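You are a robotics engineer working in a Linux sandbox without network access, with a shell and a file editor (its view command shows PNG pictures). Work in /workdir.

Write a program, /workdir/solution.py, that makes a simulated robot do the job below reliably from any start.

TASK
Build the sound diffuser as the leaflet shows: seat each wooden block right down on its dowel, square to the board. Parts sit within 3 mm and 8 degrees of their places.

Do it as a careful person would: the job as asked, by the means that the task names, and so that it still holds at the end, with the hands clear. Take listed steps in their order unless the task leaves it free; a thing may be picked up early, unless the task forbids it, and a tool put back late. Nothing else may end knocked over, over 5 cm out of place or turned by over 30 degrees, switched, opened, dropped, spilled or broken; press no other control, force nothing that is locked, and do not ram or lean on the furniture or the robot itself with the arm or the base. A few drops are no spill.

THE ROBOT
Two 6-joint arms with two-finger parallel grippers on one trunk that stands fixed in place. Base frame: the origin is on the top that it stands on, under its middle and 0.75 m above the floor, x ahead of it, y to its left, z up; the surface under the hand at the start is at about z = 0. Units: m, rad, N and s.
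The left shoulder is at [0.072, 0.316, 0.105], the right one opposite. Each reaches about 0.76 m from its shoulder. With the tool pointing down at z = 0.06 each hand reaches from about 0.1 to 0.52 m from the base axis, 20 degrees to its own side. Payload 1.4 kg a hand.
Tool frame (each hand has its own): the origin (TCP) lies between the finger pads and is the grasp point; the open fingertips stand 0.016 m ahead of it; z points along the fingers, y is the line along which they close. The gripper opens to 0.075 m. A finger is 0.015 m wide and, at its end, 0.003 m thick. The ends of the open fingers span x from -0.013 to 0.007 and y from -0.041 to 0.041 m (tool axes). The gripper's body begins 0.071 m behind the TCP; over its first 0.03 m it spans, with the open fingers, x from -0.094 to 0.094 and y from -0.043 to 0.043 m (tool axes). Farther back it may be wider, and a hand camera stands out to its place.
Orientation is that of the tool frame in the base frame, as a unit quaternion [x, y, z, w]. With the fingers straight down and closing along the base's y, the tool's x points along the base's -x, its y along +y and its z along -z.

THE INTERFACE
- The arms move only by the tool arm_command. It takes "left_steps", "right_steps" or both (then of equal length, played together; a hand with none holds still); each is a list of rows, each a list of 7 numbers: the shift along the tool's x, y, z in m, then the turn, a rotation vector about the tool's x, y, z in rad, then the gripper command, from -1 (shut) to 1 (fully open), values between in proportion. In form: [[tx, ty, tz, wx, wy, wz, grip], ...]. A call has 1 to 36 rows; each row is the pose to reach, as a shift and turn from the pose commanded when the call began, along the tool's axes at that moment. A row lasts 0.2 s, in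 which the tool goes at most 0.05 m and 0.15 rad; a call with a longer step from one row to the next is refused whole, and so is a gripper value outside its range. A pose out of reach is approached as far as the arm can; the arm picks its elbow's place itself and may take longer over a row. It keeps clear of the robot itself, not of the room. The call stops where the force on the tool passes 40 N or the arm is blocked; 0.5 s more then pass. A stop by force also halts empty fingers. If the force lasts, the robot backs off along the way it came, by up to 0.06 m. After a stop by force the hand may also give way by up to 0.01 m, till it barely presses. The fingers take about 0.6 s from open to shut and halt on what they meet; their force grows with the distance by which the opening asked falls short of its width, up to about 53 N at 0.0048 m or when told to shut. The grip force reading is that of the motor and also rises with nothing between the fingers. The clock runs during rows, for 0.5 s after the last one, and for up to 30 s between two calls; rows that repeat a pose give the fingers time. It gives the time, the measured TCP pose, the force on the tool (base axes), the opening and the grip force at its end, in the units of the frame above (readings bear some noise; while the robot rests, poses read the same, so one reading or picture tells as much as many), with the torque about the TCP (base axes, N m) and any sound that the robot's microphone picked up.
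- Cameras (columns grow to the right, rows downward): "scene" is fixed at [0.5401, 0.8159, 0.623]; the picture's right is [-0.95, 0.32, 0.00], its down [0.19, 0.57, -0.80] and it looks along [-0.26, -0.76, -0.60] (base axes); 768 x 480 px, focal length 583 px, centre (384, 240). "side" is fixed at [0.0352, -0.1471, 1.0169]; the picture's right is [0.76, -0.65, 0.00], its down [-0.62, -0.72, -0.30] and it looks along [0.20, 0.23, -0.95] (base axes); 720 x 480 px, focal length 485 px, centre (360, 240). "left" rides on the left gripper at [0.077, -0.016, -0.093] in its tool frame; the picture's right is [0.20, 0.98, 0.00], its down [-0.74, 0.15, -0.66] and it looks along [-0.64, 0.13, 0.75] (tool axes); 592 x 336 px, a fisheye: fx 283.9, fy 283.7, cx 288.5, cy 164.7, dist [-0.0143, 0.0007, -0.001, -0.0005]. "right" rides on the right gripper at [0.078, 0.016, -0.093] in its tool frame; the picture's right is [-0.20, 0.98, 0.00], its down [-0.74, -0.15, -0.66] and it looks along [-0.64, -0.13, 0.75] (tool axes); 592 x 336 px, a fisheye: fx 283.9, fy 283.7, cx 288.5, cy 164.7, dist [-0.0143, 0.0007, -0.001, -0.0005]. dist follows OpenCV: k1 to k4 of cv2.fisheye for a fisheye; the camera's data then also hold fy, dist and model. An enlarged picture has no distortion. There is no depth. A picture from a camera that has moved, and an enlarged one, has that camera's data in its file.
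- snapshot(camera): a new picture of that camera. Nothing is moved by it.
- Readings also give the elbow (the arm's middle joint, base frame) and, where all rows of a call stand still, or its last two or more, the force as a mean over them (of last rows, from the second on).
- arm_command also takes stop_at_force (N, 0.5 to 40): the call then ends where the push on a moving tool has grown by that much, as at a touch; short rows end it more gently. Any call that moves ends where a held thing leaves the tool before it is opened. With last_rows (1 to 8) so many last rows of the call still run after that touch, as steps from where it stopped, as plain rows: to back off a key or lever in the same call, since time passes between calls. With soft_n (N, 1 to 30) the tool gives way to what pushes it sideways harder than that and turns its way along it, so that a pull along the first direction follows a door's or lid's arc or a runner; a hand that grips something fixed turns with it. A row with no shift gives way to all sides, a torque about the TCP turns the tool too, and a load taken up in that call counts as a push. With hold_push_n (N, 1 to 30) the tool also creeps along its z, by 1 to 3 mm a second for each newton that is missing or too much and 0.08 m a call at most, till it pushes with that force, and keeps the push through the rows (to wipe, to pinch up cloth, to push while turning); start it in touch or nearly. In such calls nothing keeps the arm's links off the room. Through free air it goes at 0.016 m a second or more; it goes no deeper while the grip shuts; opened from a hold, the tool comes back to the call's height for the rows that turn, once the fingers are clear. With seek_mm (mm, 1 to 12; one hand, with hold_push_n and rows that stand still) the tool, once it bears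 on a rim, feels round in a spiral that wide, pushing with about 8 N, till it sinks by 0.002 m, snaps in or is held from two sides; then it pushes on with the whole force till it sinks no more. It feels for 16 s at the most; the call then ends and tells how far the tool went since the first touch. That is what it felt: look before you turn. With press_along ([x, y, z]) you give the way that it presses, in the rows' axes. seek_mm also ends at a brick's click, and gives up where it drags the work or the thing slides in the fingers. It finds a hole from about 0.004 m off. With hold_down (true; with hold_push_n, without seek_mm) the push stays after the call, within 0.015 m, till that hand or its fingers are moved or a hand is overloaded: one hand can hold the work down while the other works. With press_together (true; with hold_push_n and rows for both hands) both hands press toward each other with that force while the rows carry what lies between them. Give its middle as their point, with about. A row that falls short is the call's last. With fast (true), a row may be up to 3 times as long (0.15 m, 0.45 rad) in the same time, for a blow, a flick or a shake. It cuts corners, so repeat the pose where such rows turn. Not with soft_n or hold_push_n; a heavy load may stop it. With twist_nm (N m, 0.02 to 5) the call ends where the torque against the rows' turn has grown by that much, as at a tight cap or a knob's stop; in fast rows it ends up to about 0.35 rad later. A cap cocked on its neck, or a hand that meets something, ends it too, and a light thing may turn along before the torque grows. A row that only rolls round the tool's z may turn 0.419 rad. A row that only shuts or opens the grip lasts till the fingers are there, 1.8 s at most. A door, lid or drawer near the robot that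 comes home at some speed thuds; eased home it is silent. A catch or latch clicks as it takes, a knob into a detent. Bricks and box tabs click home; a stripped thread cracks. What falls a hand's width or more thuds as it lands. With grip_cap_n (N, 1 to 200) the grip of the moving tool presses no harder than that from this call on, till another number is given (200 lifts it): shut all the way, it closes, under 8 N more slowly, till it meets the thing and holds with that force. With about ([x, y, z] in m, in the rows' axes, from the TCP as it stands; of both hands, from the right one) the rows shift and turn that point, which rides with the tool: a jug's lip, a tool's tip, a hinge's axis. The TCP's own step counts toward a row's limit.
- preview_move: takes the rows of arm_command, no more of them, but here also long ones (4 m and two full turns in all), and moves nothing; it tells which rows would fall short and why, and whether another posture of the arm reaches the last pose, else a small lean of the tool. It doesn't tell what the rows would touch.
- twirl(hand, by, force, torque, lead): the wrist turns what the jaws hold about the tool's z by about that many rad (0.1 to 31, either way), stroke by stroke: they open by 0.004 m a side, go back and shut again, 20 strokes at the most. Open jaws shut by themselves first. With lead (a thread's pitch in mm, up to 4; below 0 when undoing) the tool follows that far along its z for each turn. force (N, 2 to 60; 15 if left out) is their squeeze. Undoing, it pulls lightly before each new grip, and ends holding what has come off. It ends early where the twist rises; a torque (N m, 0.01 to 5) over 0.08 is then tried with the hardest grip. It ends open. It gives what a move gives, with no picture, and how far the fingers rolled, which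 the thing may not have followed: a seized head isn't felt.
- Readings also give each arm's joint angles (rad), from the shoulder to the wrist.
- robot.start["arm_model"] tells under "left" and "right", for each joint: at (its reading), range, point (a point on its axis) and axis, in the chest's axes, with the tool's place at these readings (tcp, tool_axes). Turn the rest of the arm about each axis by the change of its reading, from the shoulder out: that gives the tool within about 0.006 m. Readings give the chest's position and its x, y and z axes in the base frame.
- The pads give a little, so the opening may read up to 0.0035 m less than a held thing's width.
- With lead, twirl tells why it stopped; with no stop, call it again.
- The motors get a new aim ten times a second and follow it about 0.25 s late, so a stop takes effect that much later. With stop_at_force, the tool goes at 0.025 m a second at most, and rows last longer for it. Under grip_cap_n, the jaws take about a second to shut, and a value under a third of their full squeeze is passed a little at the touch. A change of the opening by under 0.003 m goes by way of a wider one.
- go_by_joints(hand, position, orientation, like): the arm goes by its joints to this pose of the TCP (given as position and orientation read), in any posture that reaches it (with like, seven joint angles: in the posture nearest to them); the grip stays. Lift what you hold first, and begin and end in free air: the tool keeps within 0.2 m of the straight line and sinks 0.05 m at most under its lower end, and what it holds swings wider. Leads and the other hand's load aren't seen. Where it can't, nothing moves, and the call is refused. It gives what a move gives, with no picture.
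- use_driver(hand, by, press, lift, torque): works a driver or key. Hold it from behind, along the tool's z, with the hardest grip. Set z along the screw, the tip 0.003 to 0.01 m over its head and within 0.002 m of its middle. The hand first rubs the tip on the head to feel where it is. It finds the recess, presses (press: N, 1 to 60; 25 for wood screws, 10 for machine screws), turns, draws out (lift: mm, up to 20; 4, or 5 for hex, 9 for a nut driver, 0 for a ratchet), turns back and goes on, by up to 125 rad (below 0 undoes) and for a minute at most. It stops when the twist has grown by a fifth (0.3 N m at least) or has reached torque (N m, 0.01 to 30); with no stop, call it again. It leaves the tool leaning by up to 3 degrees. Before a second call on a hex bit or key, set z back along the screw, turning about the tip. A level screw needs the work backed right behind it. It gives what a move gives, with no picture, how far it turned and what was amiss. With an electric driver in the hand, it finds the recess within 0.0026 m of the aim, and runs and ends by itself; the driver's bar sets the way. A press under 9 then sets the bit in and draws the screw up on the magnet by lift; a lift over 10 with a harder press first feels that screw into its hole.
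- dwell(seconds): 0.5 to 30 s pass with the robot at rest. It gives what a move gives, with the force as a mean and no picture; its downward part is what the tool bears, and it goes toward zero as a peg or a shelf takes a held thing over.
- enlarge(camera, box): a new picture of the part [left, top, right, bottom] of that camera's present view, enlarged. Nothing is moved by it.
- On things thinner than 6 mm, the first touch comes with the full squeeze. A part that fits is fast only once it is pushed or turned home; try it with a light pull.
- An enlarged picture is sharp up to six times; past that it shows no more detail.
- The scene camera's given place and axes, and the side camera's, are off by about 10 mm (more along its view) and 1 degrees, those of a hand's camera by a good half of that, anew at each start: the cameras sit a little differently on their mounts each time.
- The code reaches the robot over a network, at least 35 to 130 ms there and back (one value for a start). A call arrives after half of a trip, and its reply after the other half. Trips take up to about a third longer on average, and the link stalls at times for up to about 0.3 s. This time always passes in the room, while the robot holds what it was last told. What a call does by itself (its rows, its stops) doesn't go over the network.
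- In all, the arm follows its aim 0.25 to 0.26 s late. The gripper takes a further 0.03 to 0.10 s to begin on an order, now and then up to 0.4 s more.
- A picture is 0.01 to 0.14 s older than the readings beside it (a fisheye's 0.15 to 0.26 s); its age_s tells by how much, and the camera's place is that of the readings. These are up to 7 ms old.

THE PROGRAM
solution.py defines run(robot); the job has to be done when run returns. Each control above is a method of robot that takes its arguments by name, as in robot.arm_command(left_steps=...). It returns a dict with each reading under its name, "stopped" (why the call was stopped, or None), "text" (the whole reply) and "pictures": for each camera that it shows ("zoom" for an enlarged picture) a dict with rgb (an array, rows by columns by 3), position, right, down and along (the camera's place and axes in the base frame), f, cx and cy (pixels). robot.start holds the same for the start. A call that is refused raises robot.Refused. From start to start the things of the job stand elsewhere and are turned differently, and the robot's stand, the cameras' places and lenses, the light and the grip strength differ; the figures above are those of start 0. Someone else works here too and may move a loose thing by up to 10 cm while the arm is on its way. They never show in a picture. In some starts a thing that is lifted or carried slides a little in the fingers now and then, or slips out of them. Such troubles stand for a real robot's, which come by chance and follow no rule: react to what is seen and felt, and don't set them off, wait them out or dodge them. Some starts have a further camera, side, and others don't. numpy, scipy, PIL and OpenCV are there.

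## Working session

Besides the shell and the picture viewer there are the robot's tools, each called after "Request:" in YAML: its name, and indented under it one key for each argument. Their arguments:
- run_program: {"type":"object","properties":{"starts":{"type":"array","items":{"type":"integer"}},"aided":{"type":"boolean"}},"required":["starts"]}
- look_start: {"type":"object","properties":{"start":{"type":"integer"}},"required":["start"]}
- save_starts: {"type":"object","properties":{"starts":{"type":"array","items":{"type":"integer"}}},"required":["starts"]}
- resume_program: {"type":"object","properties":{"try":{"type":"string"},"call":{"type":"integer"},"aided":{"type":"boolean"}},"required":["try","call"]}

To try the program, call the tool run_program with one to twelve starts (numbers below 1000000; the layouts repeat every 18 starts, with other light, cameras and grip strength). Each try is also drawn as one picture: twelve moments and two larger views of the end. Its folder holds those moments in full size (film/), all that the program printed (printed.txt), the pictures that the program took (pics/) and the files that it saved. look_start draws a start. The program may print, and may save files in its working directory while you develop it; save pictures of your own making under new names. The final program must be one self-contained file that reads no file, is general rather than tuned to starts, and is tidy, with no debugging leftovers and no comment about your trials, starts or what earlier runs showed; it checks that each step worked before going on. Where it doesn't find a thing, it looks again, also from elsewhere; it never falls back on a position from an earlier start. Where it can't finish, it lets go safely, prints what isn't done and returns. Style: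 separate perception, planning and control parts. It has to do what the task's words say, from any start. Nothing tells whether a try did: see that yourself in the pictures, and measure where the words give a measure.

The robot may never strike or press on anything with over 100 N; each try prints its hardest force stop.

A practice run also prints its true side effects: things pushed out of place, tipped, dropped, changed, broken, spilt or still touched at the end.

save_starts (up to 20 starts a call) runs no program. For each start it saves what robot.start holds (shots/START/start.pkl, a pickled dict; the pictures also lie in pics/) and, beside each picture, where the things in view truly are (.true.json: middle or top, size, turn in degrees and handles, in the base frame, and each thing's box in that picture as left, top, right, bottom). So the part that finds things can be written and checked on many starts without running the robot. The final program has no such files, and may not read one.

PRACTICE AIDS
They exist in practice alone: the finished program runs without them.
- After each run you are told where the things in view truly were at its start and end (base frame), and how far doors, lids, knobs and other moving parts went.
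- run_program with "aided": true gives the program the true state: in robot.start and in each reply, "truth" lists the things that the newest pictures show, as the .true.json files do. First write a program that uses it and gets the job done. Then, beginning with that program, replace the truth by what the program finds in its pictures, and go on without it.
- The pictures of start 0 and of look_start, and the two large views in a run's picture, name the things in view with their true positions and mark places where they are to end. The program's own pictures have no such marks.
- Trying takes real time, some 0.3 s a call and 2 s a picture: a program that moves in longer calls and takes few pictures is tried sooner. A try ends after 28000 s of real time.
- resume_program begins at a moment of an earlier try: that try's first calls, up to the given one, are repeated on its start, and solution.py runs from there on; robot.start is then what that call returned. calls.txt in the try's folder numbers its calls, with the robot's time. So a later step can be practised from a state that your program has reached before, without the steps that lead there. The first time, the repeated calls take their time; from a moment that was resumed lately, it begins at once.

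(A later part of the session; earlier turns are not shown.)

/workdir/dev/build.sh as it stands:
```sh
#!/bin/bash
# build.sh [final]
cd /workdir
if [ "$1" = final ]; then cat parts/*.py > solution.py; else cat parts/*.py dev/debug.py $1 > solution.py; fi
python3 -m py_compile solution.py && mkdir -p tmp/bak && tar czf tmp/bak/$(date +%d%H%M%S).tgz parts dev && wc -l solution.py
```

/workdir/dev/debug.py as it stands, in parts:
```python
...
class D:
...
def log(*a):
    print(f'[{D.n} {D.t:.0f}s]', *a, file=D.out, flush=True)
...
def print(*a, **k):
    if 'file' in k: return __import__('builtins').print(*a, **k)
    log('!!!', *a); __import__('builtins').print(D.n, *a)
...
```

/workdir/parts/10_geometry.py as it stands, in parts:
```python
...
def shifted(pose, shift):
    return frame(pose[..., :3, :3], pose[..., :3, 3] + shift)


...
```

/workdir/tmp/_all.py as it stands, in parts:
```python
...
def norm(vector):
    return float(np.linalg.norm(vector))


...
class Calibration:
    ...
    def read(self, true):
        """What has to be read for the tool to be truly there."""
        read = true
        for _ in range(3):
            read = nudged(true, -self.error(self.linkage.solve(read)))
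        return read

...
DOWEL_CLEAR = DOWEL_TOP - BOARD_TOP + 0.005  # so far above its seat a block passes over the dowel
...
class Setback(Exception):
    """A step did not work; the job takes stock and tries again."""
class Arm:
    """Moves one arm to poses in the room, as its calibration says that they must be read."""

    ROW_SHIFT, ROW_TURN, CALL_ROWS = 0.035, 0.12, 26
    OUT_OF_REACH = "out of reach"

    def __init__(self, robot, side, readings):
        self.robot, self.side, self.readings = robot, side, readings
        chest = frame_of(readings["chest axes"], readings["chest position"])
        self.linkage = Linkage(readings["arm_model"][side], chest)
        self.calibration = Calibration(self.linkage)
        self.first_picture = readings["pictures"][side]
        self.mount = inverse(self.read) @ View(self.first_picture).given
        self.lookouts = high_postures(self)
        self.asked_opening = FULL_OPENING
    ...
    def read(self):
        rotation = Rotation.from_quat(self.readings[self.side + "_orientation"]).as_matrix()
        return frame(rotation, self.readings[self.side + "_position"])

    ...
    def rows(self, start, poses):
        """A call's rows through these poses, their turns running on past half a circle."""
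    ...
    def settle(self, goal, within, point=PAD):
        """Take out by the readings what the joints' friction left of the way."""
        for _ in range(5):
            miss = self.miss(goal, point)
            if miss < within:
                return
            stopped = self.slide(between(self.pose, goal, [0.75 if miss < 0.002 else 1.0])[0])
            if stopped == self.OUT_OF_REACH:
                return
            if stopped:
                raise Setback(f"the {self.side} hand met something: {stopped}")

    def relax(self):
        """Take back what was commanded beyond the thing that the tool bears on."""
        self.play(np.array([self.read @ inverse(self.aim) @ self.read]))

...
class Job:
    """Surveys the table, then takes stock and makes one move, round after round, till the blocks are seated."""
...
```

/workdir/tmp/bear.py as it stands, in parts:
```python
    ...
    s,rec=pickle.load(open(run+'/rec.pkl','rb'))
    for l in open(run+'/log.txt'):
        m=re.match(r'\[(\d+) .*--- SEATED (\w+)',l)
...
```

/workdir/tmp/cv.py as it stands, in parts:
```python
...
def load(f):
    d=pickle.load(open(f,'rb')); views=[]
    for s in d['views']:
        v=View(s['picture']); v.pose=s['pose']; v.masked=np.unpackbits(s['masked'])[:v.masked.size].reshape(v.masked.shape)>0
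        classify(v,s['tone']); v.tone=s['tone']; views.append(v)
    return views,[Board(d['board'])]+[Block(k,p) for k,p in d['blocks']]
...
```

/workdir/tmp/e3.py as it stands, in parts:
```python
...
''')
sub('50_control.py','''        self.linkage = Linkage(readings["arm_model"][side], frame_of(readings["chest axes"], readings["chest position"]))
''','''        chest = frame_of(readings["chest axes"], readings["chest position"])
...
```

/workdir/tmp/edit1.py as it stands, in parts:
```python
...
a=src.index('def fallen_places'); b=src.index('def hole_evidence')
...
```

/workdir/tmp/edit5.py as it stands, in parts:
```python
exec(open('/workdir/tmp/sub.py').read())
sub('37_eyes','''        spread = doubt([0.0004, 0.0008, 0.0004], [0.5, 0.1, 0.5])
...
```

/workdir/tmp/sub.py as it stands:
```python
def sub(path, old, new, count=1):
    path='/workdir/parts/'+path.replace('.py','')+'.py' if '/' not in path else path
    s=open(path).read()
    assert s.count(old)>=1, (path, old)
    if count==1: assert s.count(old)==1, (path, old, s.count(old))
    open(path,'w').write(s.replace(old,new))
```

View /workdir/tmp/a.png

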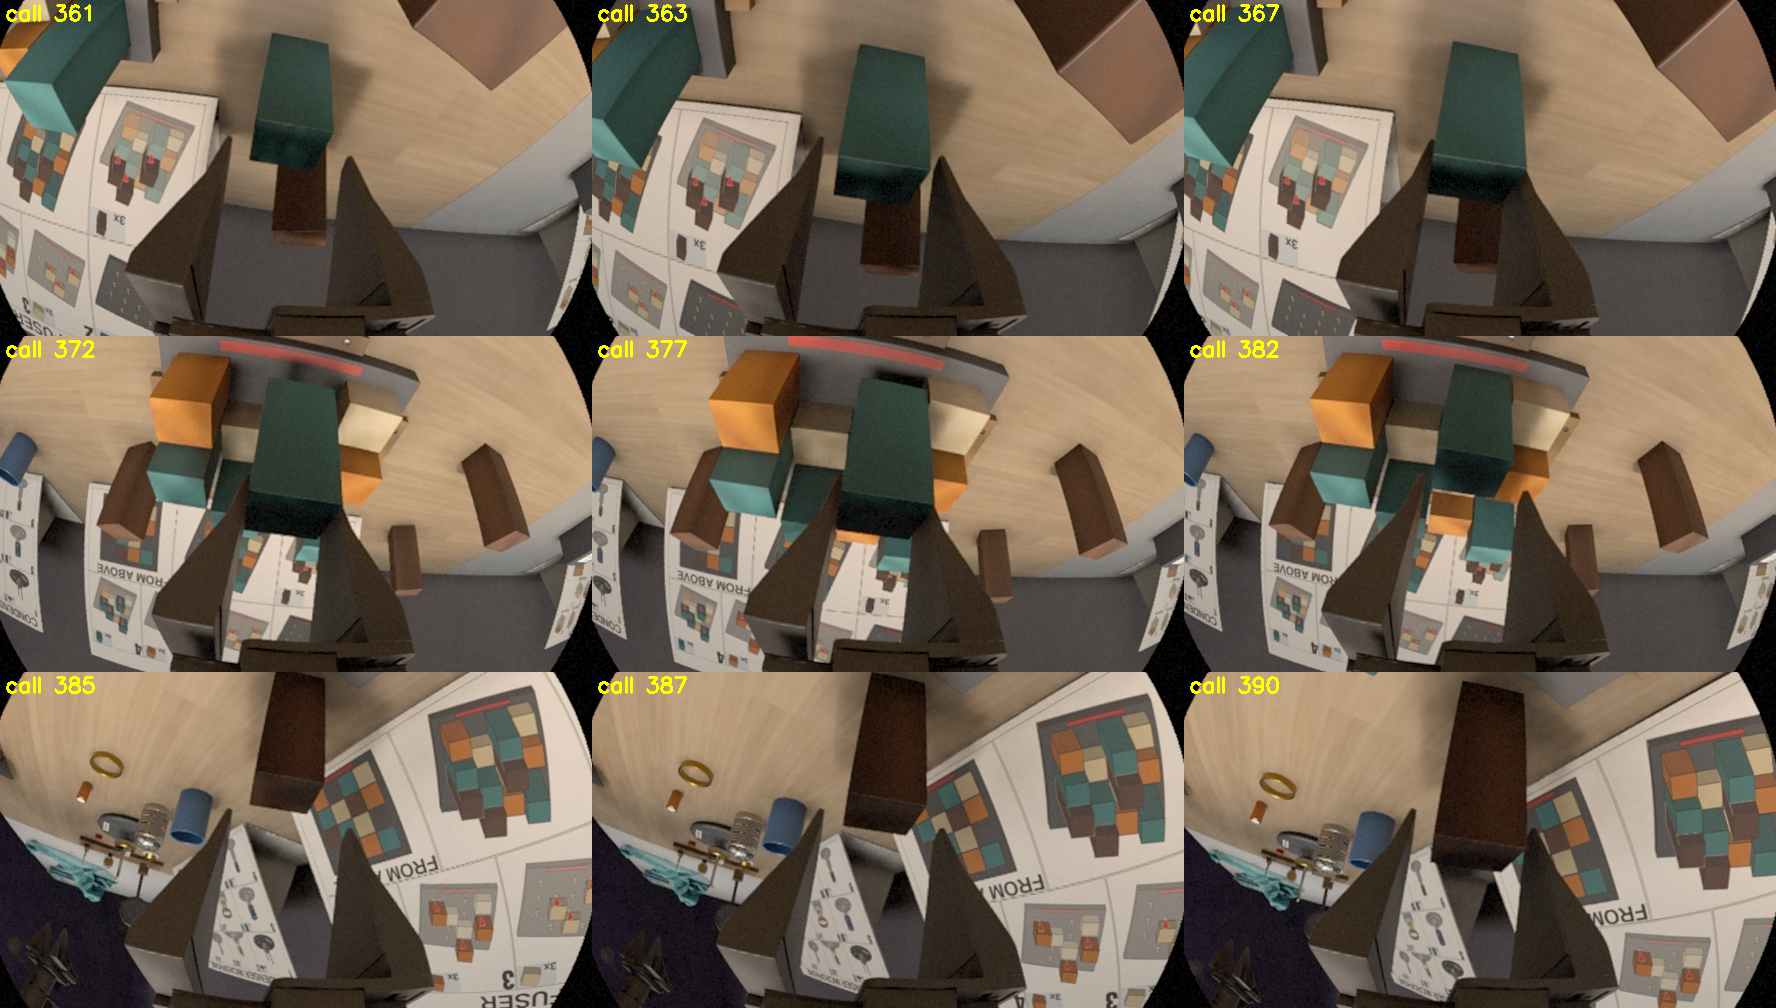

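```bash
cd /workdir && python3 - <<'EOF'
import glob,cv2,json,numpy as np,os
calls=[l.split() for l in open('/workdir/runs/029_start115/calls.txt')]
snaps=[int(c[0]) for c in calls if c[3]=='snapshot']
fs=[f for f in sorted(glob.glob('/workdir/runs/029_start115/pics/*.png')) if not os.path.basename(f).startswith('000') and ('_left' in f or '_right' in f)]
print(len(snaps),len(fs))
ims=[]
for n,f in zip(snaps,fs):
    if 360<=n<=400:
        im=cv2.imread(f); im=(255*(im/255)**.65).astype(np.uint8)
        j=json.load(open(f[:-3]+'json')); print(os.path.basename(f),'call',n,j['position'],j['along'])
        cv2.putText(im,f'call {n}',(5,20),0,.7,(0,255,255),2); ims.append(im)
ims=ims[:9]
while len(ims)%3: ims.append(ims[0]*0)
cv2.imwrite('/workdir/tmp/a.png',np.vstack([np.hstack(ims[i:i+3]) for i in range(0,len(ims),3)]))
EOF
```

```text
118 118
401_left.png call 360 [0.44, 0.3622, 0.1591] [0.7807, 0.4048, -0.4761]
403_left.png call 362 [0.4407, 0.3617, 0.1575] [0.7795, 0.4065, -0.4764]
407_left.png call 366 [0.2511, 0.2022, 0.2538] [0.8716, 0.1189, -0.4755]
415_left.png call 373 [0.2404, 0.1914, 0.2354] [0.8683, 0.1345, -0.4775]
418_left.png call 376 [0.241, 0.1899, 0.2354] [0.8688, 0.1318, -0.4772]
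425_left.png call 383 [0.2437, 0.1902, 0.1936] [0.8794, 0.13, -0.458]
430_left.png call 388 [0.2415, 0.1889, 0.2321] [0.9178, 0.145, -0.3696]
433_left.png call 391 [0.2146, 0.4251, 0.153] [0.8881, -0.3744, -0.2668]
441_left.png call 398 [0.1995, 0.4353, 0.1573] [0.8953, -0.3753, -0.2397]
```

View /workdir/tmp/a.png

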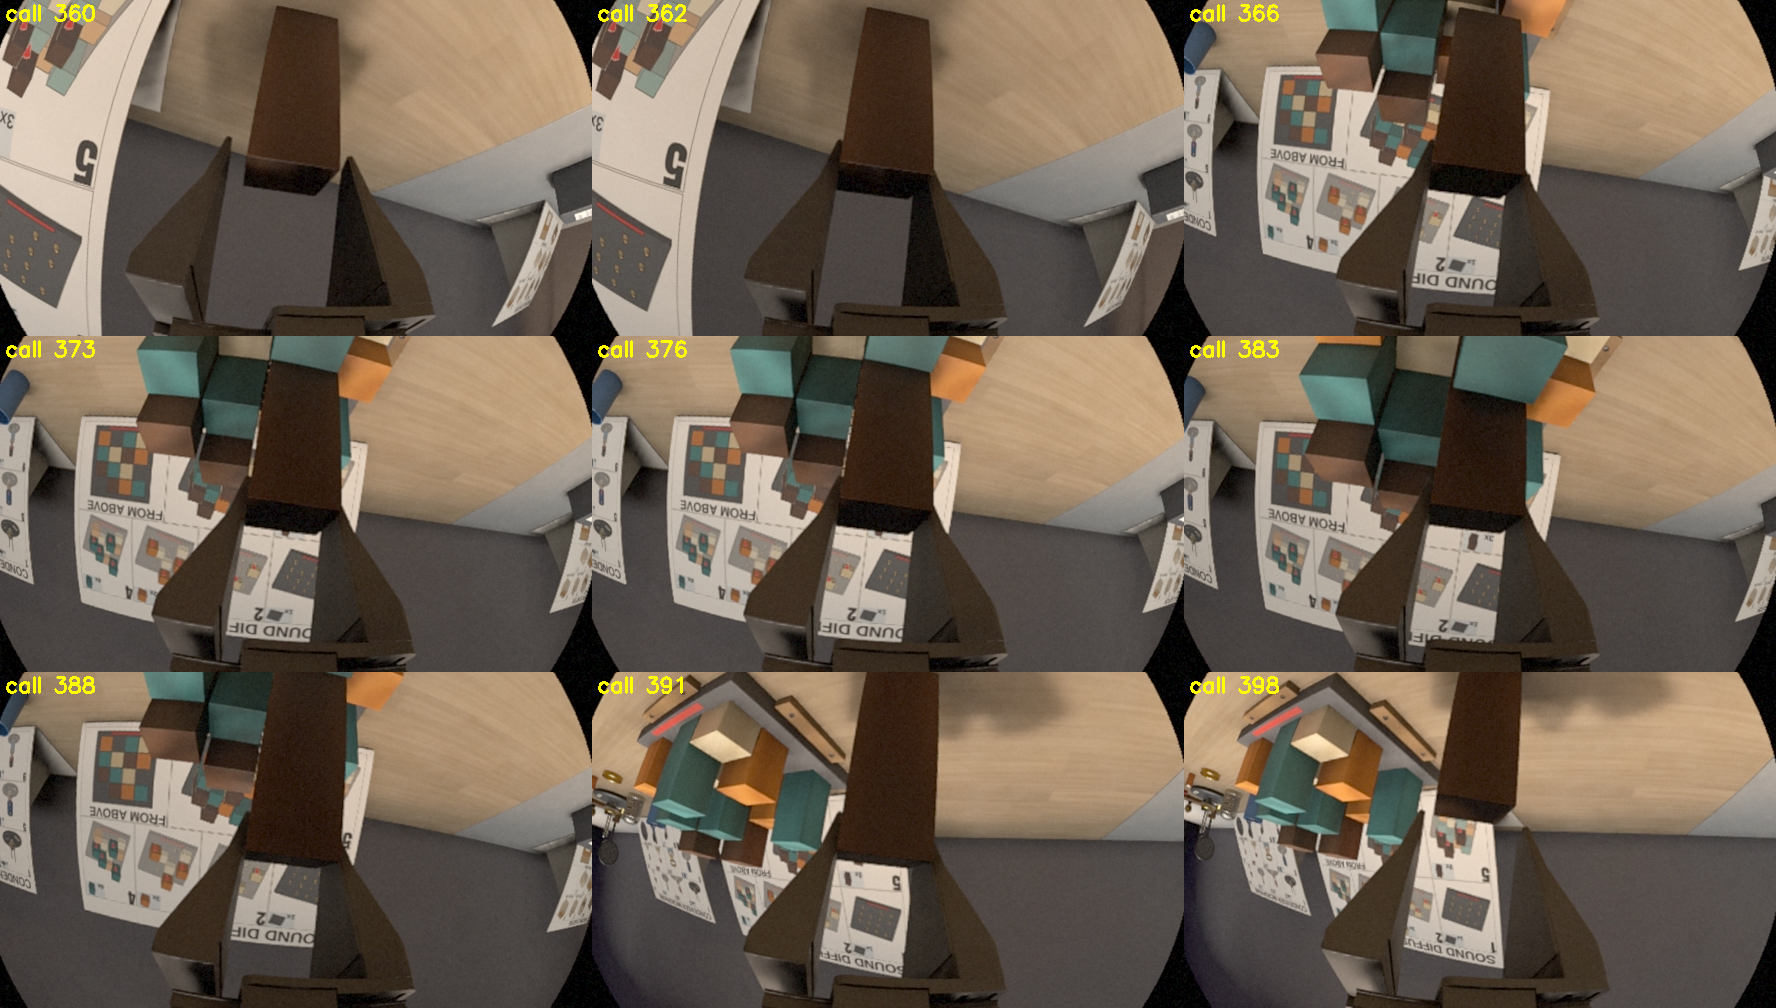

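```bash
cd /workdir && cat > tmp/wind.py <<'EOF'
import glob,pickle,os,numpy as np
from scipy.spatial.transform import Rotation
np.set_printoptions(precision=1,suppress=True,linewidth=200)
runs=[]
for run in sorted(glob.glob('/workdir/runs/02[5-8]_*')+glob.glob('/workdir/runs/030_*')):
    if not os.path.exists(run+'/rec.pkl'): continue
    s,rec=pickle.load(open(run+'/rec.pkl','rb')); last=dict(s); cur=None
    for n,(name,k,r) in enumerate(rec,1):
        if name=='arm_command':
            side='left' if 'left_steps' in k else 'right'; rows=np.array(k[side+'_steps'])
            small=len(rows) in(3,4) and 'stop_at_force' not in k and 1e-5<np.linalg.norm(rows[-1,:3])<.012 and rows[-1,6]<-.9 and .036<last[side+'_grip_width']<.043
            if small:
                if cur is None: cur=dict(run=os.path.basename(run),n=n,f0=np.array(last[side+'_force']),f=[],step=[]); runs.append(cur)
                cur['f'].append(np.array(r[side+'_force'])); cur['step'].append(np.linalg.norm(rows[-1,:3])*1000)
            else: cur=None
        last.update({a:b for a,b in r.items() if a!='pictures'})
    del rec
peak=np.array([max(np.linalg.norm(f) for f in c['f']) for c in runs]); cnt=np.array([len(c['f']) for c in runs])
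print(len(runs),'abs force',np.percentile(peak,[50,90,99,99.7,100]),'count',np.bincount(cnt))
for i in np.argsort(-peak)[:10]:
    c=runs[i]; print(c['run'],c['n'],'F',np.array([np.linalg.norm(f) for f in c['f']]),'steps',np.array(c['step']))
EOF
python3 tmp/wind.py
```

```text
509 abs force [ 3.7  5.6 11.6 14.6 17.9] count [  0 215 106  65  43  40  15  11  11   1   0   0   0   1   0   1]
026_start31 840 F [12.9 13.3 12.8 10.6 11.  12.3 13.5 16.  16.1 16.8 14.3 14.8 15.8 16.2 17.9] steps [6.2 3.7 3.9 3.9 3.7 4.4 3.9 2.8 2.1 1.3 2.8 2.5 2.  0.8 0.7]
026_start40 623 F [11.2 11.4 14.2 12.5 16. ] steps [5.5 5.1 4.3 4.2 4. ]
026_start40 668 F [ 7.4  9.1  8.2 13.4 13.3] steps [6.8 6.  4.8 4.8 4.4]
026_start40 640 F [ 5.6  5.7  6.7 10.6 13.3] steps [6.4 5.2 4.5 3.9 3.5]
026_start40 653 F [ 7.5 10.9 11.9  9.  11.2] steps [6.7 5.1 4.9 4.8 4.4]
025_start46 712 F [ 2.9  2.9  5.4 11.7  0.4] steps [6.5 1.  0.9 1.1 0.9]
025_start48 773 F [10.8] steps [5.7]
028_start88 356 F [10.4  2.7] steps [6.8 0.6]
028_start87 399 F [ 2.3 10.2  3.7] steps [1.2 0.8 0.6]
027_start86 333 F [10.] steps [5.3]
```

```bash
cd /workdir && cat > tmp/edit6.py <<'EOF'
exec(open('/workdir/tmp/sub.py').read())
sub('50_control','''    OUT_OF_REACH = "out of reach"
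''','''    OUT_OF_REACH = "out of reach"
    MOST_FRICTION = 20.0  # newtons; a greater force comes from something that the tool bears on
''')
sub('50_control','''        """Take out by the readings what the joints' friction left of the way."""
''','''        """Take out by the readings what the joints' friction left of the way, unless something holds the tool."""
''')
sub('50_control','''                raise Setback(f"the {self.side} hand met something: {stopped}")
''','''                raise Setback(f"the {self.side} hand met something: {stopped}")
            if norm(self.readings[self.side + "_force"]) > self.MOST_FRICTION:
                self.relax()
                return
''')
EOF
python3 tmp/edit6.py && grep -n "^def norm\|^norm" -A2 parts/10_geometry.py && cat > tmp/wedge.py <<'EOF'

_line_up = Job.line_up
D.wedged = set()
def line_up(job, arm, pose):
    m = D.move
    if m.cell in ((2, 1), (1, 2)) and pose[2, 3] - m.goal[2, 3] < DOWEL_CLEAR + .001 and m.cell not in D.wedged:
        D.wedged.add(m.cell); n = len(D.rec)
        pose = shifted(pose, np.array([-.005, 0, 0]))
        try: _line_up(job, arm, pose)
        finally: log('WEDGE', m.cell, np.array([norm(r[arm.side + '_force']) for name, k, r in D.rec[n:] if name == 'arm_command']))
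    else: _line_up(job, arm, pose)
Job.line_up = line_up
EOF
dev/build.sh tmp/wedge.py
```

```text
84:def norm(vector):
85-    return float(np.linalg.norm(vector))
86-
2483 solution.py
```

Request:
run_program:
  starts: [115,97,92,96]
  aided: true

```text
start 115: the program ran to its end; ended at 677 s after 428 calls; force stops 0; side effects: none; picture: runs/031_start115/film.png
truly, at the start (base frame, m): short wooden block middle [0.171, -0.08, 0.015], turned -66.0 degrees; short wooden block middle [0.168, 0.403, 0.015], turned -95.0 degrees; short wooden block middle [0.246, 0.395, 0.015], turned -104.0 degrees; medium wooden block middle [0.27, 0.037, 0.028], turned -79.0 degrees; medium wooden block middle [0.333, 0.529, 0.028], turned -106.0 degrees; medium wooden block middle [0.356, 0.0, 0.028], turned 116.0 degrees; long wooden block middle [0.177, 0.062, 0.04], turned -53.0 degrees; long wooden block middle [0.455, 0.38, 0.04], turned -88.0 degrees; long wooden block middle [0.3, -0.072, 0.04], turned -118.0 degrees; long wooden block middle [0.328, 0.326, 0.04], turned -72.0 degrees; longest wooden block middle [0.537, 0.412, 0.053], turned -71.0 degrees; longest wooden block middle [0.341, 0.414, 0.053], turned -101.0 degrees; longest wooden block middle [0.443, 0.037, 0.053], turned 117.0 degrees; head grille middle [0.41, -0.285, 0.035], turned -90.0 degrees; body sleeve middle [0.45, -0.195, 0.032], turned -90.0 degrees; transformer can middle [0.28, -0.285, 0.015], turned -90.0 degrees
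truly, at the end (base frame, m): short wooden block middle [0.39, 0.201, 0.033], turned -90.0 degrees; short wooden block middle [0.348, 0.159, 0.033], turned 90.0 degrees; short wooden block middle [0.307, 0.242, 0.033], turned 180.0 degrees; medium wooden block middle [0.307, 0.118, 0.046], turned -90.0 degrees; medium wooden block middle [0.431, 0.201, 0.046], turned -90.0 degrees; medium wooden block middle [0.348, 0.242, 0.046], turned -180.0 degrees; long wooden block middle [0.39, 0.159, 0.058], turned -3.0 degrees; long wooden block middle [0.307, 0.201, 0.058], turned -90.0 degrees; long wooden block middle [0.431, 0.242, 0.058], turned -90.0 degrees; long wooden block middle [0.348, 0.118, 0.058], turned -90.0 degrees; longest wooden block middle [0.348, 0.201, 0.071], turned -91.0 degrees; longest wooden block middle [0.39, 0.118, 0.071], turned 180.0 degrees; longest wooden block middle [0.431, 0.159, 0.071], turned -180.0 degrees; microphone chassis on its stand middle [0.38, -0.42, 0.056], turned -90.0 degrees; transformer can middle [0.28, -0.285, 0.015], turned -90.0 degrees; head grille middle [0.41, -0.285, 0.035], turned -90.0 degrees
428 All thirteen blocks are seated.

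start 97: the program ran to its end; ended at 738 s after 460 calls; force stops 0; side effects: none; picture: runs/031_start97/film.png
truly, at the start (base frame, m): short wooden block middle [0.171, -0.08, 0.015], turned -66.0 degrees; short wooden block middle [0.168, 0.403, 0.015], turned -95.0 degrees; short wooden block middle [0.246, 0.395, 0.015], turned -104.0 degrees; medium wooden block middle [0.27, 0.037, 0.028], turned -79.0 degrees; medium wooden block middle [0.333, 0.529, 0.028], turned -106.0 degrees; medium wooden block middle [0.356, 0.0, 0.028], turned 116.0 degrees; long wooden block middle [0.177, 0.062, 0.04], turned -53.0 degrees; long wooden block middle [0.455, 0.38, 0.04], turned -88.0 degrees; long wooden block middle [0.3, -0.072, 0.04], turned -118.0 degrees; long wooden block middle [0.328, 0.326, 0.04], turned -72.0 degrees; longest wooden block middle [0.537, 0.412, 0.053], turned -71.0 degrees; longest wooden block middle [0.341, 0.414, 0.053], turned -101.0 degrees; longest wooden block middle [0.443, 0.037, 0.053], turned 117.0 degrees; head grille middle [0.41, -0.285, 0.035], turned -90.0 degrees; body sleeve middle [0.45, -0.195, 0.032], turned -90.0 degrees; transformer can middle [0.28, -0.285, 0.015], turned -90.0 degrees
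truly, at the end (base frame, m): short wooden block middle [0.39, 0.201, 0.033], turned -2.0 degrees; short wooden block middle [0.348, 0.159, 0.033], turned 88.0 degrees; short wooden block middle [0.307, 0.243, 0.033], turned 180.0 degrees; medium wooden block middle [0.432, 0.201, 0.046], turned -90.0 degrees; medium wooden block middle [0.307, 0.118, 0.046], turned -90.0 degrees; medium wooden block middle [0.348, 0.243, 0.046], turned 90.0 degrees; long wooden block middle [0.431, 0.242, 0.058], turned 0.0 degrees; long wooden block middle [0.39, 0.16, 0.058], turned -90.0 degrees; long wooden block middle [0.307, 0.201, 0.058], turned 91.0 degrees; long wooden block middle [0.348, 0.118, 0.058], turned -90.0 degrees; longest wooden block middle [0.348, 0.201, 0.071], turned -89.0 degrees; longest wooden block middle [0.39, 0.118, 0.071], turned 180.0 degrees; longest wooden block middle [0.431, 0.159, 0.071], turned -180.0 degrees; microphone chassis on its stand middle [0.38, -0.42, 0.056], turned -90.0 degrees; transformer can middle [0.28, -0.285, 0.015], turned -90.0 degrees; head grille middle [0.41, -0.285, 0.035], turned -90.0 degrees
460 All thirteen blocks are seated.

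start 92: the program ran to its end; ended at 762 s after 443 calls; force stops 0; side effects: none; picture: runs/031_start92/film.png
truly, at the start (base frame, m): short wooden block middle [0.217, -0.221, 0.015], turned 116.0 degrees; short wooden block middle [0.169, 0.149, 0.015], turned -89.0 degrees; short wooden block middle [0.236, 0.155, 0.015], turned -106.0 degrees; medium wooden block middle [0.399, -0.214, 0.028], turned -115.0 degrees; medium wooden block middle [0.337, 0.262, 0.028], turned 78.0 degrees; medium wooden block middle [0.449, -0.326, 0.028], turned -101.0 degrees; long wooden block middle [0.174, -0.11, 0.04], turned 23.0 degrees; long wooden block middle [0.455, 0.121, 0.04], turned -117.0 degrees; long wooden block middle [0.338, -0.295, 0.04], turned -34.0 degrees; long wooden block middle [0.343, 0.179, 0.04], turned -76.0 degrees; longest wooden block middle [0.518, 0.21, 0.053], turned -69.0 degrees; longest wooden block middle [0.409, 0.26, 0.053], turned -60.0 degrees; longest wooden block middle [0.468, -0.225, 0.053], turned -177.0 degrees; body sleeve middle [0.45, -0.395, 0.032], turned -90.0 degrees; trim ring middle [0.31, -0.395, 0.005], turned -90.0 degrees; head grille middle [0.41, -0.485, 0.035], turned -90.0 degrees
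truly, at the end (base frame, m): short wooden block middle [0.39, 0.001, 0.033], turned 90.0 degrees; short wooden block middle [0.348, -0.041, 0.033], turned -180.0 degrees; short wooden block middle [0.307, 0.042, 0.033], turned -90.0 degrees; medium wooden block middle [0.431, 0.001, 0.046], turned -90.0 degrees; medium wooden block middle [0.349, 0.042, 0.046], turned 90.0 degrees; medium wooden block middle [0.307, -0.082, 0.046], turned 180.0 degrees; long wooden block middle [0.39, -0.041, 0.058], turned 0.0 degrees; long wooden block middle [0.307, 0.001, 0.058], turned -90.0 degrees; long wooden block middle [0.348, -0.082, 0.058], turned -90.0 degrees; long wooden block middle [0.431, 0.042, 0.058], turned 180.0 degrees; longest wooden block middle [0.431, -0.041, 0.071], turned -90.0 degrees; longest wooden block middle [0.348, 0.001, 0.071], turned -90.0 degrees; longest wooden block middle [0.39, -0.082, 0.071], turned 180.0 degrees; transformer can middle [0.28, -0.485, 0.015], turned -90.0 degrees; red tape gun middle [0.164, 0.654, 0.029], turned 10.0 degrees; address label middle [0.385, 0.71, 0.075], turned -90.0 degrees
443 All thirteen blocks are seated.

start 96: the program ran to its end; ended at 1150 s after 590 calls; force stops 0; side effects: none; picture: runs/031_start96/film.png
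truly, at the start (base frame, m): short wooden block middle [0.22, -0.229, 0.015], turned 64.0 degrees; short wooden block middle [0.305, 0.386, 0.015], turned -13.0 degrees; short wooden block middle [0.159, 0.159, 0.015], turned -109.0 degrees; medium wooden block middle [0.346, -0.082, 0.028], turned -80.0 degrees; medium wooden block middle [0.264, 0.319, 0.028], turned -68.0 degrees; medium wooden block middle [0.434, -0.201, 0.028], turned -87.0 degrees; long wooden block middle [0.221, -0.057, 0.04], turned 151.0 degrees; long wooden block middle [0.408, 0.239, 0.04], turned -131.0 degrees; long wooden block middle [0.346, -0.166, 0.04], turned -59.0 degrees; long wooden block middle [0.314, 0.252, 0.04], turned -80.0 degrees; longest wooden block middle [0.486, 0.254, 0.053], turned -98.0 degrees; longest wooden block middle [0.412, 0.353, 0.053], turned -92.0 degrees; longest wooden block middle [0.451, -0.092, 0.053], turned -100.0 degrees; body sleeve middle [0.45, -0.295, 0.032], turned -90.0 degrees; head grille middle [0.41, -0.385, 0.035], turned -90.0 degrees; trim ring middle [0.31, -0.295, 0.005], turned -90.0 degrees
truly, at the end (base frame, m): short wooden block middle [0.348, 0.059, 0.033], turned 90.0 degrees; short wooden block middle [0.307, 0.142, 0.033], turned 180.0 degrees; short wooden block middle [0.39, 0.101, 0.033], turned 1.0 degrees; medium wooden block middle [0.431, 0.101, 0.046], turned -90.0 degrees; medium wooden block middle [0.348, 0.142, 0.046], turned 0.0 degrees; medium wooden block middle [0.307, 0.018, 0.046], turned -89.0 degrees; long wooden block middle [0.431, 0.142, 0.058], turned -179.0 degrees; long wooden block middle [0.307, 0.101, 0.058], turned -90.0 degrees; long wooden block middle [0.348, 0.018, 0.058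], turned -90.0 degrees; long wooden block middle [0.39, 0.059, 0.058], turned -90.0 degrees; longest wooden block middle [0.489, 0.174, 0.028], turned -175.0 degrees; longest wooden block middle [0.348, 0.101, 0.071], turned -90.0 degrees; longest wooden block middle [0.39, 0.018, 0.071], turned 0.0 degrees; microphone chassis on its stand middle [0.38, -0.52, 0.056], turned -90.0 degrees; transformer can middle [0.28, -0.385, 0.015], turned -90.0 degrees; red tape gun middle [0.164, 0.754, 0.029], turned 10.0 degrees
331 the longest block left the left hand
475 the longest block is not where it was
520 the longest block is not where it was
590 Not done: no longest block in row 1, column 3.
```

```bash
cd /workdir && grep -n "WEDGE\|!!!\|###\|cmd " runs/031_*/log.txt | sed 's/np.float64//g; s/runs\/031_//; s/\/log.txt//' | cut -c1-190
```

```text
start115:48:[128 259s]    cmd l 15 [ 5.7  0.2 23.5 -0.1 -0.4 -0.1] {'stop_at_force': 15} F [-2.1  1.1  1.1] w 39.4 stopped in row 15 (left hand): the force on the tool changed by as much as 
start115:126:[266 445s] WEDGE (1, 2) [5.4 1.8 0.9 2.6 5.8 5.5 1.6 5.2 4.9 2.1 2.5 5.9 2.8 5.1 5.9]
start115:155:[314 515s]    cmd l 15 [ 5.5  0.8 23.4  0.2 -0.1  0. ] {'stop_at_force': 15} F [-1.6  1.2 -0.3] w 39.3 stopped in row 15 (left hand): the force on the tool changed by as much as
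start115:212:[415 652s] WEDGE (2, 1) [4.  2.6 3.3 2.1 3.3 3.  5.2 3.1 3.6 5.8 5.4 3.2 4.1 5.2]
start115:217:[428 676s] !!! All thirteen blocks are seated.
start92:123:[280 506s] WEDGE (1, 2) [6.1 4.3 2.9 3.5 8.2 4.7 2.8 2.7 2.4 4.2 6.2 3.9 4.4 6.6 5.5]
start92:203:[424 724s] WEDGE (2, 1) [2.1 4.6 3.4 4.5 4.3 3.7 3.1 2.4 4.2 4.4 4.7 5.7 4.  5.6 2.3]
start92:208:[443 762s] !!! All thirteen blocks are seated.
start96:126:[265 468s] WEDGE (1, 2) [4.4 2.5 3.5 1.9 2.6 6.3 5.4 3.5 3.  4.5 5.9 3.4 5.  2.6 6. ]
start96:165:[331 571s]    cmd l 15 [ -69.1 -102.4 -119.8    1.2  -13.    -5.1] {} F [ 2.4 -0.3  3.7] w 0.0 stopped in row 8 (left hand): the held thing left the tool; the commanded pose is n
start96:166:[331 571s] !!! the longest block left the left hand
start96:205:[416 719s] WEDGE (2, 1) [4.7 4.4 3.5 3.5 3.4 3.3 3.5 2.7 5.2 4.8 5.2 3.2 5.1 2.9 6.2]
start96:224:[475 868s] !!! the longest block is not where it was
start96:239:[520 971s] !!! the longest block is not where it was
start96:259:[590 1150s] !!! Not done: no longest block in row 1, column 3.
start97:78:[171 320s]    cmd l 15 [ 6.6  0.1 23.9  0.1 -0.   0.3] {'stop_at_force': 15} F [-3.9  0.1  0.3] w 39.1 stopped in row 14 (left hand): the force on the tool changed by as much as w
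start97:129:[257 435s] WEDGE (1, 2) [4.6 2.  2.5 2.1 2.5 4.4 4.  2.9 4.6 1.8 5.6 2.5 4.  6.1 2.3]
start97:238:[447 714s] WEDGE (2, 1) [2.7 5.2 2.2 3.2 4.  4.3 5.  2.7 2.5 5.1 3.6 3.  2.7 5.3 2.7]
start97:243:[460 738s] !!! All thirteen blocks are seated.
```

```bash
cd /workdir && cp tmp/final_v1.py solution.py && md5sum solution.py && sed 's/np.float64//g' runs/031_start96/log.txt | cut -c1-250 | sed -n '160,176p;206,275p' | grep -v "load \|END [sml][hoe][ond][rgi][tu ]" | cut -c1-230; ls runs/031_start96/*.pkl
```

```text
c1f475de41839067fbb499a3e868498a  solution.py
[326 565s] look l ok moved [-0.  -0.3  0.   0.   0.   0. ]  
[328 566s] look l ok moved [ 0.1  0.1 -0.  -0.   0.   0. ] longest [487.7 259.6  -0. ] [-0.  -0.1 -7.5] 
[329 569s] --- seat [array([ 12. , -12. ,  35.7]), array([ 4. , -4. , 20.7]), array([ 0. ,  0. , 20.7])]
[331 571s]    truth longest wooden block [489. 174.  28.] yaw -175.0 tilt 90
[331 571s]    cmd l 15 [ -69.1 -102.4 -119.8    1.2  -13.    -5.1] {} F [ 2.4 -0.3  3.7] w 0.0 stopped in row 8 (left hand): the held thing left the tool; the commanded pose is now the measured one
[331 571s] !!! the longest block left the left hand
[335 573s] look l UNLOCATED moved [-0.2  0.2 -0.2  0.   0.   0. ]  lost:['longest']
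[339 580s] look l ok moved [ 0.1 -0.1 -0.4  0.   0.  -0.1]  lost:['longest']
[343 592s] look l ok moved [ 0.5  0.4  0.6 -0.1 -0.1  0.3]  lost:['longest']
[347 603s] look l ok moved [ 0.1 -0.4  0.   0.   0.  -0.2]  lost:['longest']
[351 608s] find_strayed longest 5 views 12s (array([491. , 178.5,  27.2]), [0.08, -1.0, -0.0], 'rests', np.False_, [(0.61), (0.46), (0.6), (0.55), (0.25)], [0.0, 0.0, 0.0, 0.0, 0.0])
[351 608s] === TAKE right longest [453.6 -88.    0. ] [  0.    0.  -10.9] tilt 26  to (1, 3) strain 0.5 heading 90
[355 632s] look r ok moved [-0.3 -0.3  0.3  0.  -0.1 -0. ]  
[357 634s] look r ok moved [-0.8  0.6  0.   0.  -0.   0.1]  
[359 636s] look r ok moved [-0.3  0.5 -0.2 -0.  -0.1  0. ]  
[421 727s] look l ok moved [-1.6 -0.1 -0.4 -0.   0.1 -0.1]  
[421 727s] --- SEATED longest@(2, 1) [-0.  -0.1 -0.1] [ 0.  -0.1 -0. ]
[421 727s] SWEEP ['longest']
[424 727s] look l ok moved [-0.2 -0.1 -0.  -0.   0.  -0. ]  
[428 740s] look l ok moved [-0.6 -0.3 -0.2  0.   0.1  0. ]  
[431 744s] look l ok moved [ 0.1 -0.  -0.5 -0.1  0.1  0. ]  
[436 758s] look l UNLOCATED moved [-0.3  0.1  0.3  0.  -0.1 -0. ]  
[440 765s] look l ok moved [ 0.2 -0.4  0.2 -0.  -0.1 -0.1]  
[445 772s] find_strayed longest 6 views 12s (array([491.1, 178.5,  28. ]), [-0.08, 1.0, -0.02], 'rests', np.False_, [-0.0, (0.34), -0.0, (0.39), (0.3), (0.19)], [0.0, 0.0, 0.0, 0.0, 0.0, 0.0])
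[445 772s] SWEEP ['longest']
[448 772s] look l UNLOCATED moved [-0.2  0.3 -0.1  0.   0.1  0.1]  
[452 796s] look l ok moved [ 0.5  0.3 -0.1  0.1  0.   0.1]  
[457 809s] look l UNLOCATED moved [-0.4 -0.2  0.  -0.1 -0.  -0.1]  
[461 820s] look l ok moved [-0.2 -0.3 -0.1  0.  -0.   0. ]  
[466 836s] look l ok moved [ 0.6 -0.2  0.6 -0.1 -0.1  0. ]  
[471 846s] find_strayed longest 5 views 11s (array([481.6, 173.2,  46.7]), [-0.24, 0.91, 0.35], 'rests', np.False_, [(0.12), (-0.0), -0.0, (0.28), (0.17)], [0.0, 0.0, 0.0, 0.0, 0.0])
[471 846s] === TAKE left longest [494.2 125.7  28.4] [-13.7  51.9  27. ] tilt 15 FALLEN z [-0.24, 0.91, 0.35] goal z [0.0, 0.0, 1.0] to [180.  90.] strain 0.0 heading 0
[475 868s] look l ok moved [ 0.7  0.7 -0.4  0.1  0.1  0.1]  lost:['longest']
[475 868s] !!! the longest block is not where it was
[478 868s] look l ok moved [ 0.1  0.1 -0.  -0.   0.   0. ]  lost:['longest']
[481 874s] look l ok moved [-0.   0.2 -0.6  0.1 -0.   0. ]  lost:['longest']
[484 877s] look l ok moved [-0.5 -1.   0.4 -0.2  0.1 -0.3]  lost:['longest']
[487 880s] look l ok moved [ 0.4  1.1 -0.3  0.1 -0.1  0.1]  lost:['longest']
[492 887s] find_strayed longest 6 views 13s (array([491.4, 178.5,  26.9]), [0.09, -1.0, -0.0], 'rests', np.False_, [(0.58), (0.13), (0.61), (0.54), (0.56), (0.25)], [0.0, 0.0, 0.0, 0.0, 0.0, 0.0])
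[492 887s] SWEEP ['longest']
[495 887s] look l UNLOCATED moved [-0.5 -0.6  0.2 -0.1  0.  -0. ]  
[499 915s] look l ok moved [ 0.2  0.2  0.2  0.  -0.   0. ]  
[504 928s] look l UNLOCATED moved [-0.2 -0.2 -0.2 -0.   0.  -0. ]  
[508 935s] look l ok moved [ 0.8  0.4  0.4  0.  -0.1  0.1]  
[511 939s] look l ok moved [-0.  -0.4 -0.4 -0.1  0.  -0. ]  
[516 948s] find_strayed longest 5 views 11s (array([486.2, 176.8,  33.7]), [0.08, -1.0, 0.02], 'rests', np.False_, [-0.0, (0.2), -0.0, (0.27), (0.14)], [0.0, 0.0, 0.0, 0.0, 0.0])
[516 948s] === TAKE left longest [481.9 229.1  32.6] [  4.6 -57.1   3.8] tilt 135 FALLEN z [0.08, -1.0, 0.02] goal z [0.5, -0.87, 0.0] to [ 280. -130.] strain 3.0 heading -60
[520 971s] look l ok moved [-0.3 -0.2  0.   0.1  0.1  0. ]  lost:['longest']
[520 971s] !!! the longest block is not where it was
[523 971s] look l ok moved [ 0.  -0.1  0.   0.   0.   0. ]  lost:['longest']
[528 987s] look l ok moved [ 0.3  1.3 -0.1 -0.  -0.  -0. ]  lost:['longest']
[532 999s] look l ok moved [ 0.1 -0.8  0.2 -0.1 -0.1  0. ]  lost:['longest']
[536 1010s] look l ok moved [-0.8 -0.6 -0.6 -0.1  0.1 -0.2]  lost:['longest']
[540 1016s] find_strayed longest 6 views 14s (array([491.2, 178.6,  27.1]), [0.09, -1.0, -0.0], 'rests', np.False_, [(0.55), (0.61), (0.48), (0.13), (0.56), (0.25)], [0.73, 0.0, 0.0, 0.0, 0.0, 0.0])
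[540 1016s] SWEEP ['longest']
[543 1016s] look l UNLOCATED moved [ 0.2  0.5  0.3  0.1 -0.   0.1]  
[547 1042s] look l UNLOCATED moved [ 0.  0.  0.  0. -0.  0.]  
[551 1049s] look l ok moved [ 0.5  0.5  0.1  0.  -0.1  0.1]  
[555 1057s] look l ok moved [-0.2 -1.1  0.1 -0.  -0.  -0.2]  
[559 1067s] look l ok moved [-0.3  0.5  0.9 -0.2 -0.   0.1]  
[565 1080s] find_strayed longest 5 views 11s (array([492.7, 179.6,  24.9]), [-0.07, 1.0, -0.03], 'rests', np.False_, [-0.0, (0.22), -0.0, (0.31), (0.18)], [0.0, 0.0, 0.0, 0.0, 0.0])
[565 1080s] SWEEP ['longest']
[568 1080s] look l UNLOCATED moved [ 0.   0.1 -0.8  0.2  0.1  0. ]  
[572 1107s] look l ok moved [-0.   0.3  0.2  0.   0.1  0. ]  
[577 1122s] look l UNLOCATED moved [ 0.  -0.2 -0.2 -0.  -0.1 -0. ]  
[581 1132s] look l ok moved [ 0.5  0.1  0.3  0.  -0.   0.1]  
[585 1141s] look l ok moved [-0.2  0.2 -0.1  0.1 -0.   0. ]  
[590 1150s] find_strayed longest 5 views 11s (array([490.2, 178.4,  27.7]), [0.07, -1.0, 0.01], 'rests', np.False_, [-0.0, (0.53), -0.0, (0.3), (0.18)], [0.0, 0.0, 0.0, 0.0, 0.0])
[590 1150s] !!! Not done: no longest block in row 1, column 3.
[590 1150s] END long@(0, 0) [ 0.2 -0.3 -0. ] [-0.1  0.1  0.5] 
[590 1150s] END long@(1, 2) [-0.3 -0.3  0.2] [ 0.1 -0.   0.5] 
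[590 1150s] END long@(2, 3) [ 0.2 -0.2 -0. ] [-0.1  0.1  0.3] 
[590 1150s] END long@(3, 1) [ 0.1 -0.   0.2] [-0.1  0.   0.4] 
[590 1150s] END longest@(1, 3) [-0.1 -0.2  0.1] [ 0.   0.1 -0. ] 
[590 1150s] END longest@(2, 1) [-0.1  0.1  0.3] [0.1 0.  0.3] 
[590 1150s] END longest [486.6 230.8  27.3] [  3.9 -57.2   3.6] 
[590 1150s] real time 1345 cpu 223
runs/031_start96/fallen351.pkl
runs/031_start96/fallen445.pkl
runs/031_start96/fallen471.pkl
runs/031_start96/fallen492.pkl
runs/031_start96/fallen516.pkl
runs/031_start96/fallen540.pkl
runs/031_start96/fallen565.pkl
runs/031_start96/fallen590.pkl
runs/031_start96/loads.pkl
runs/031_start96/rec.pkl
```

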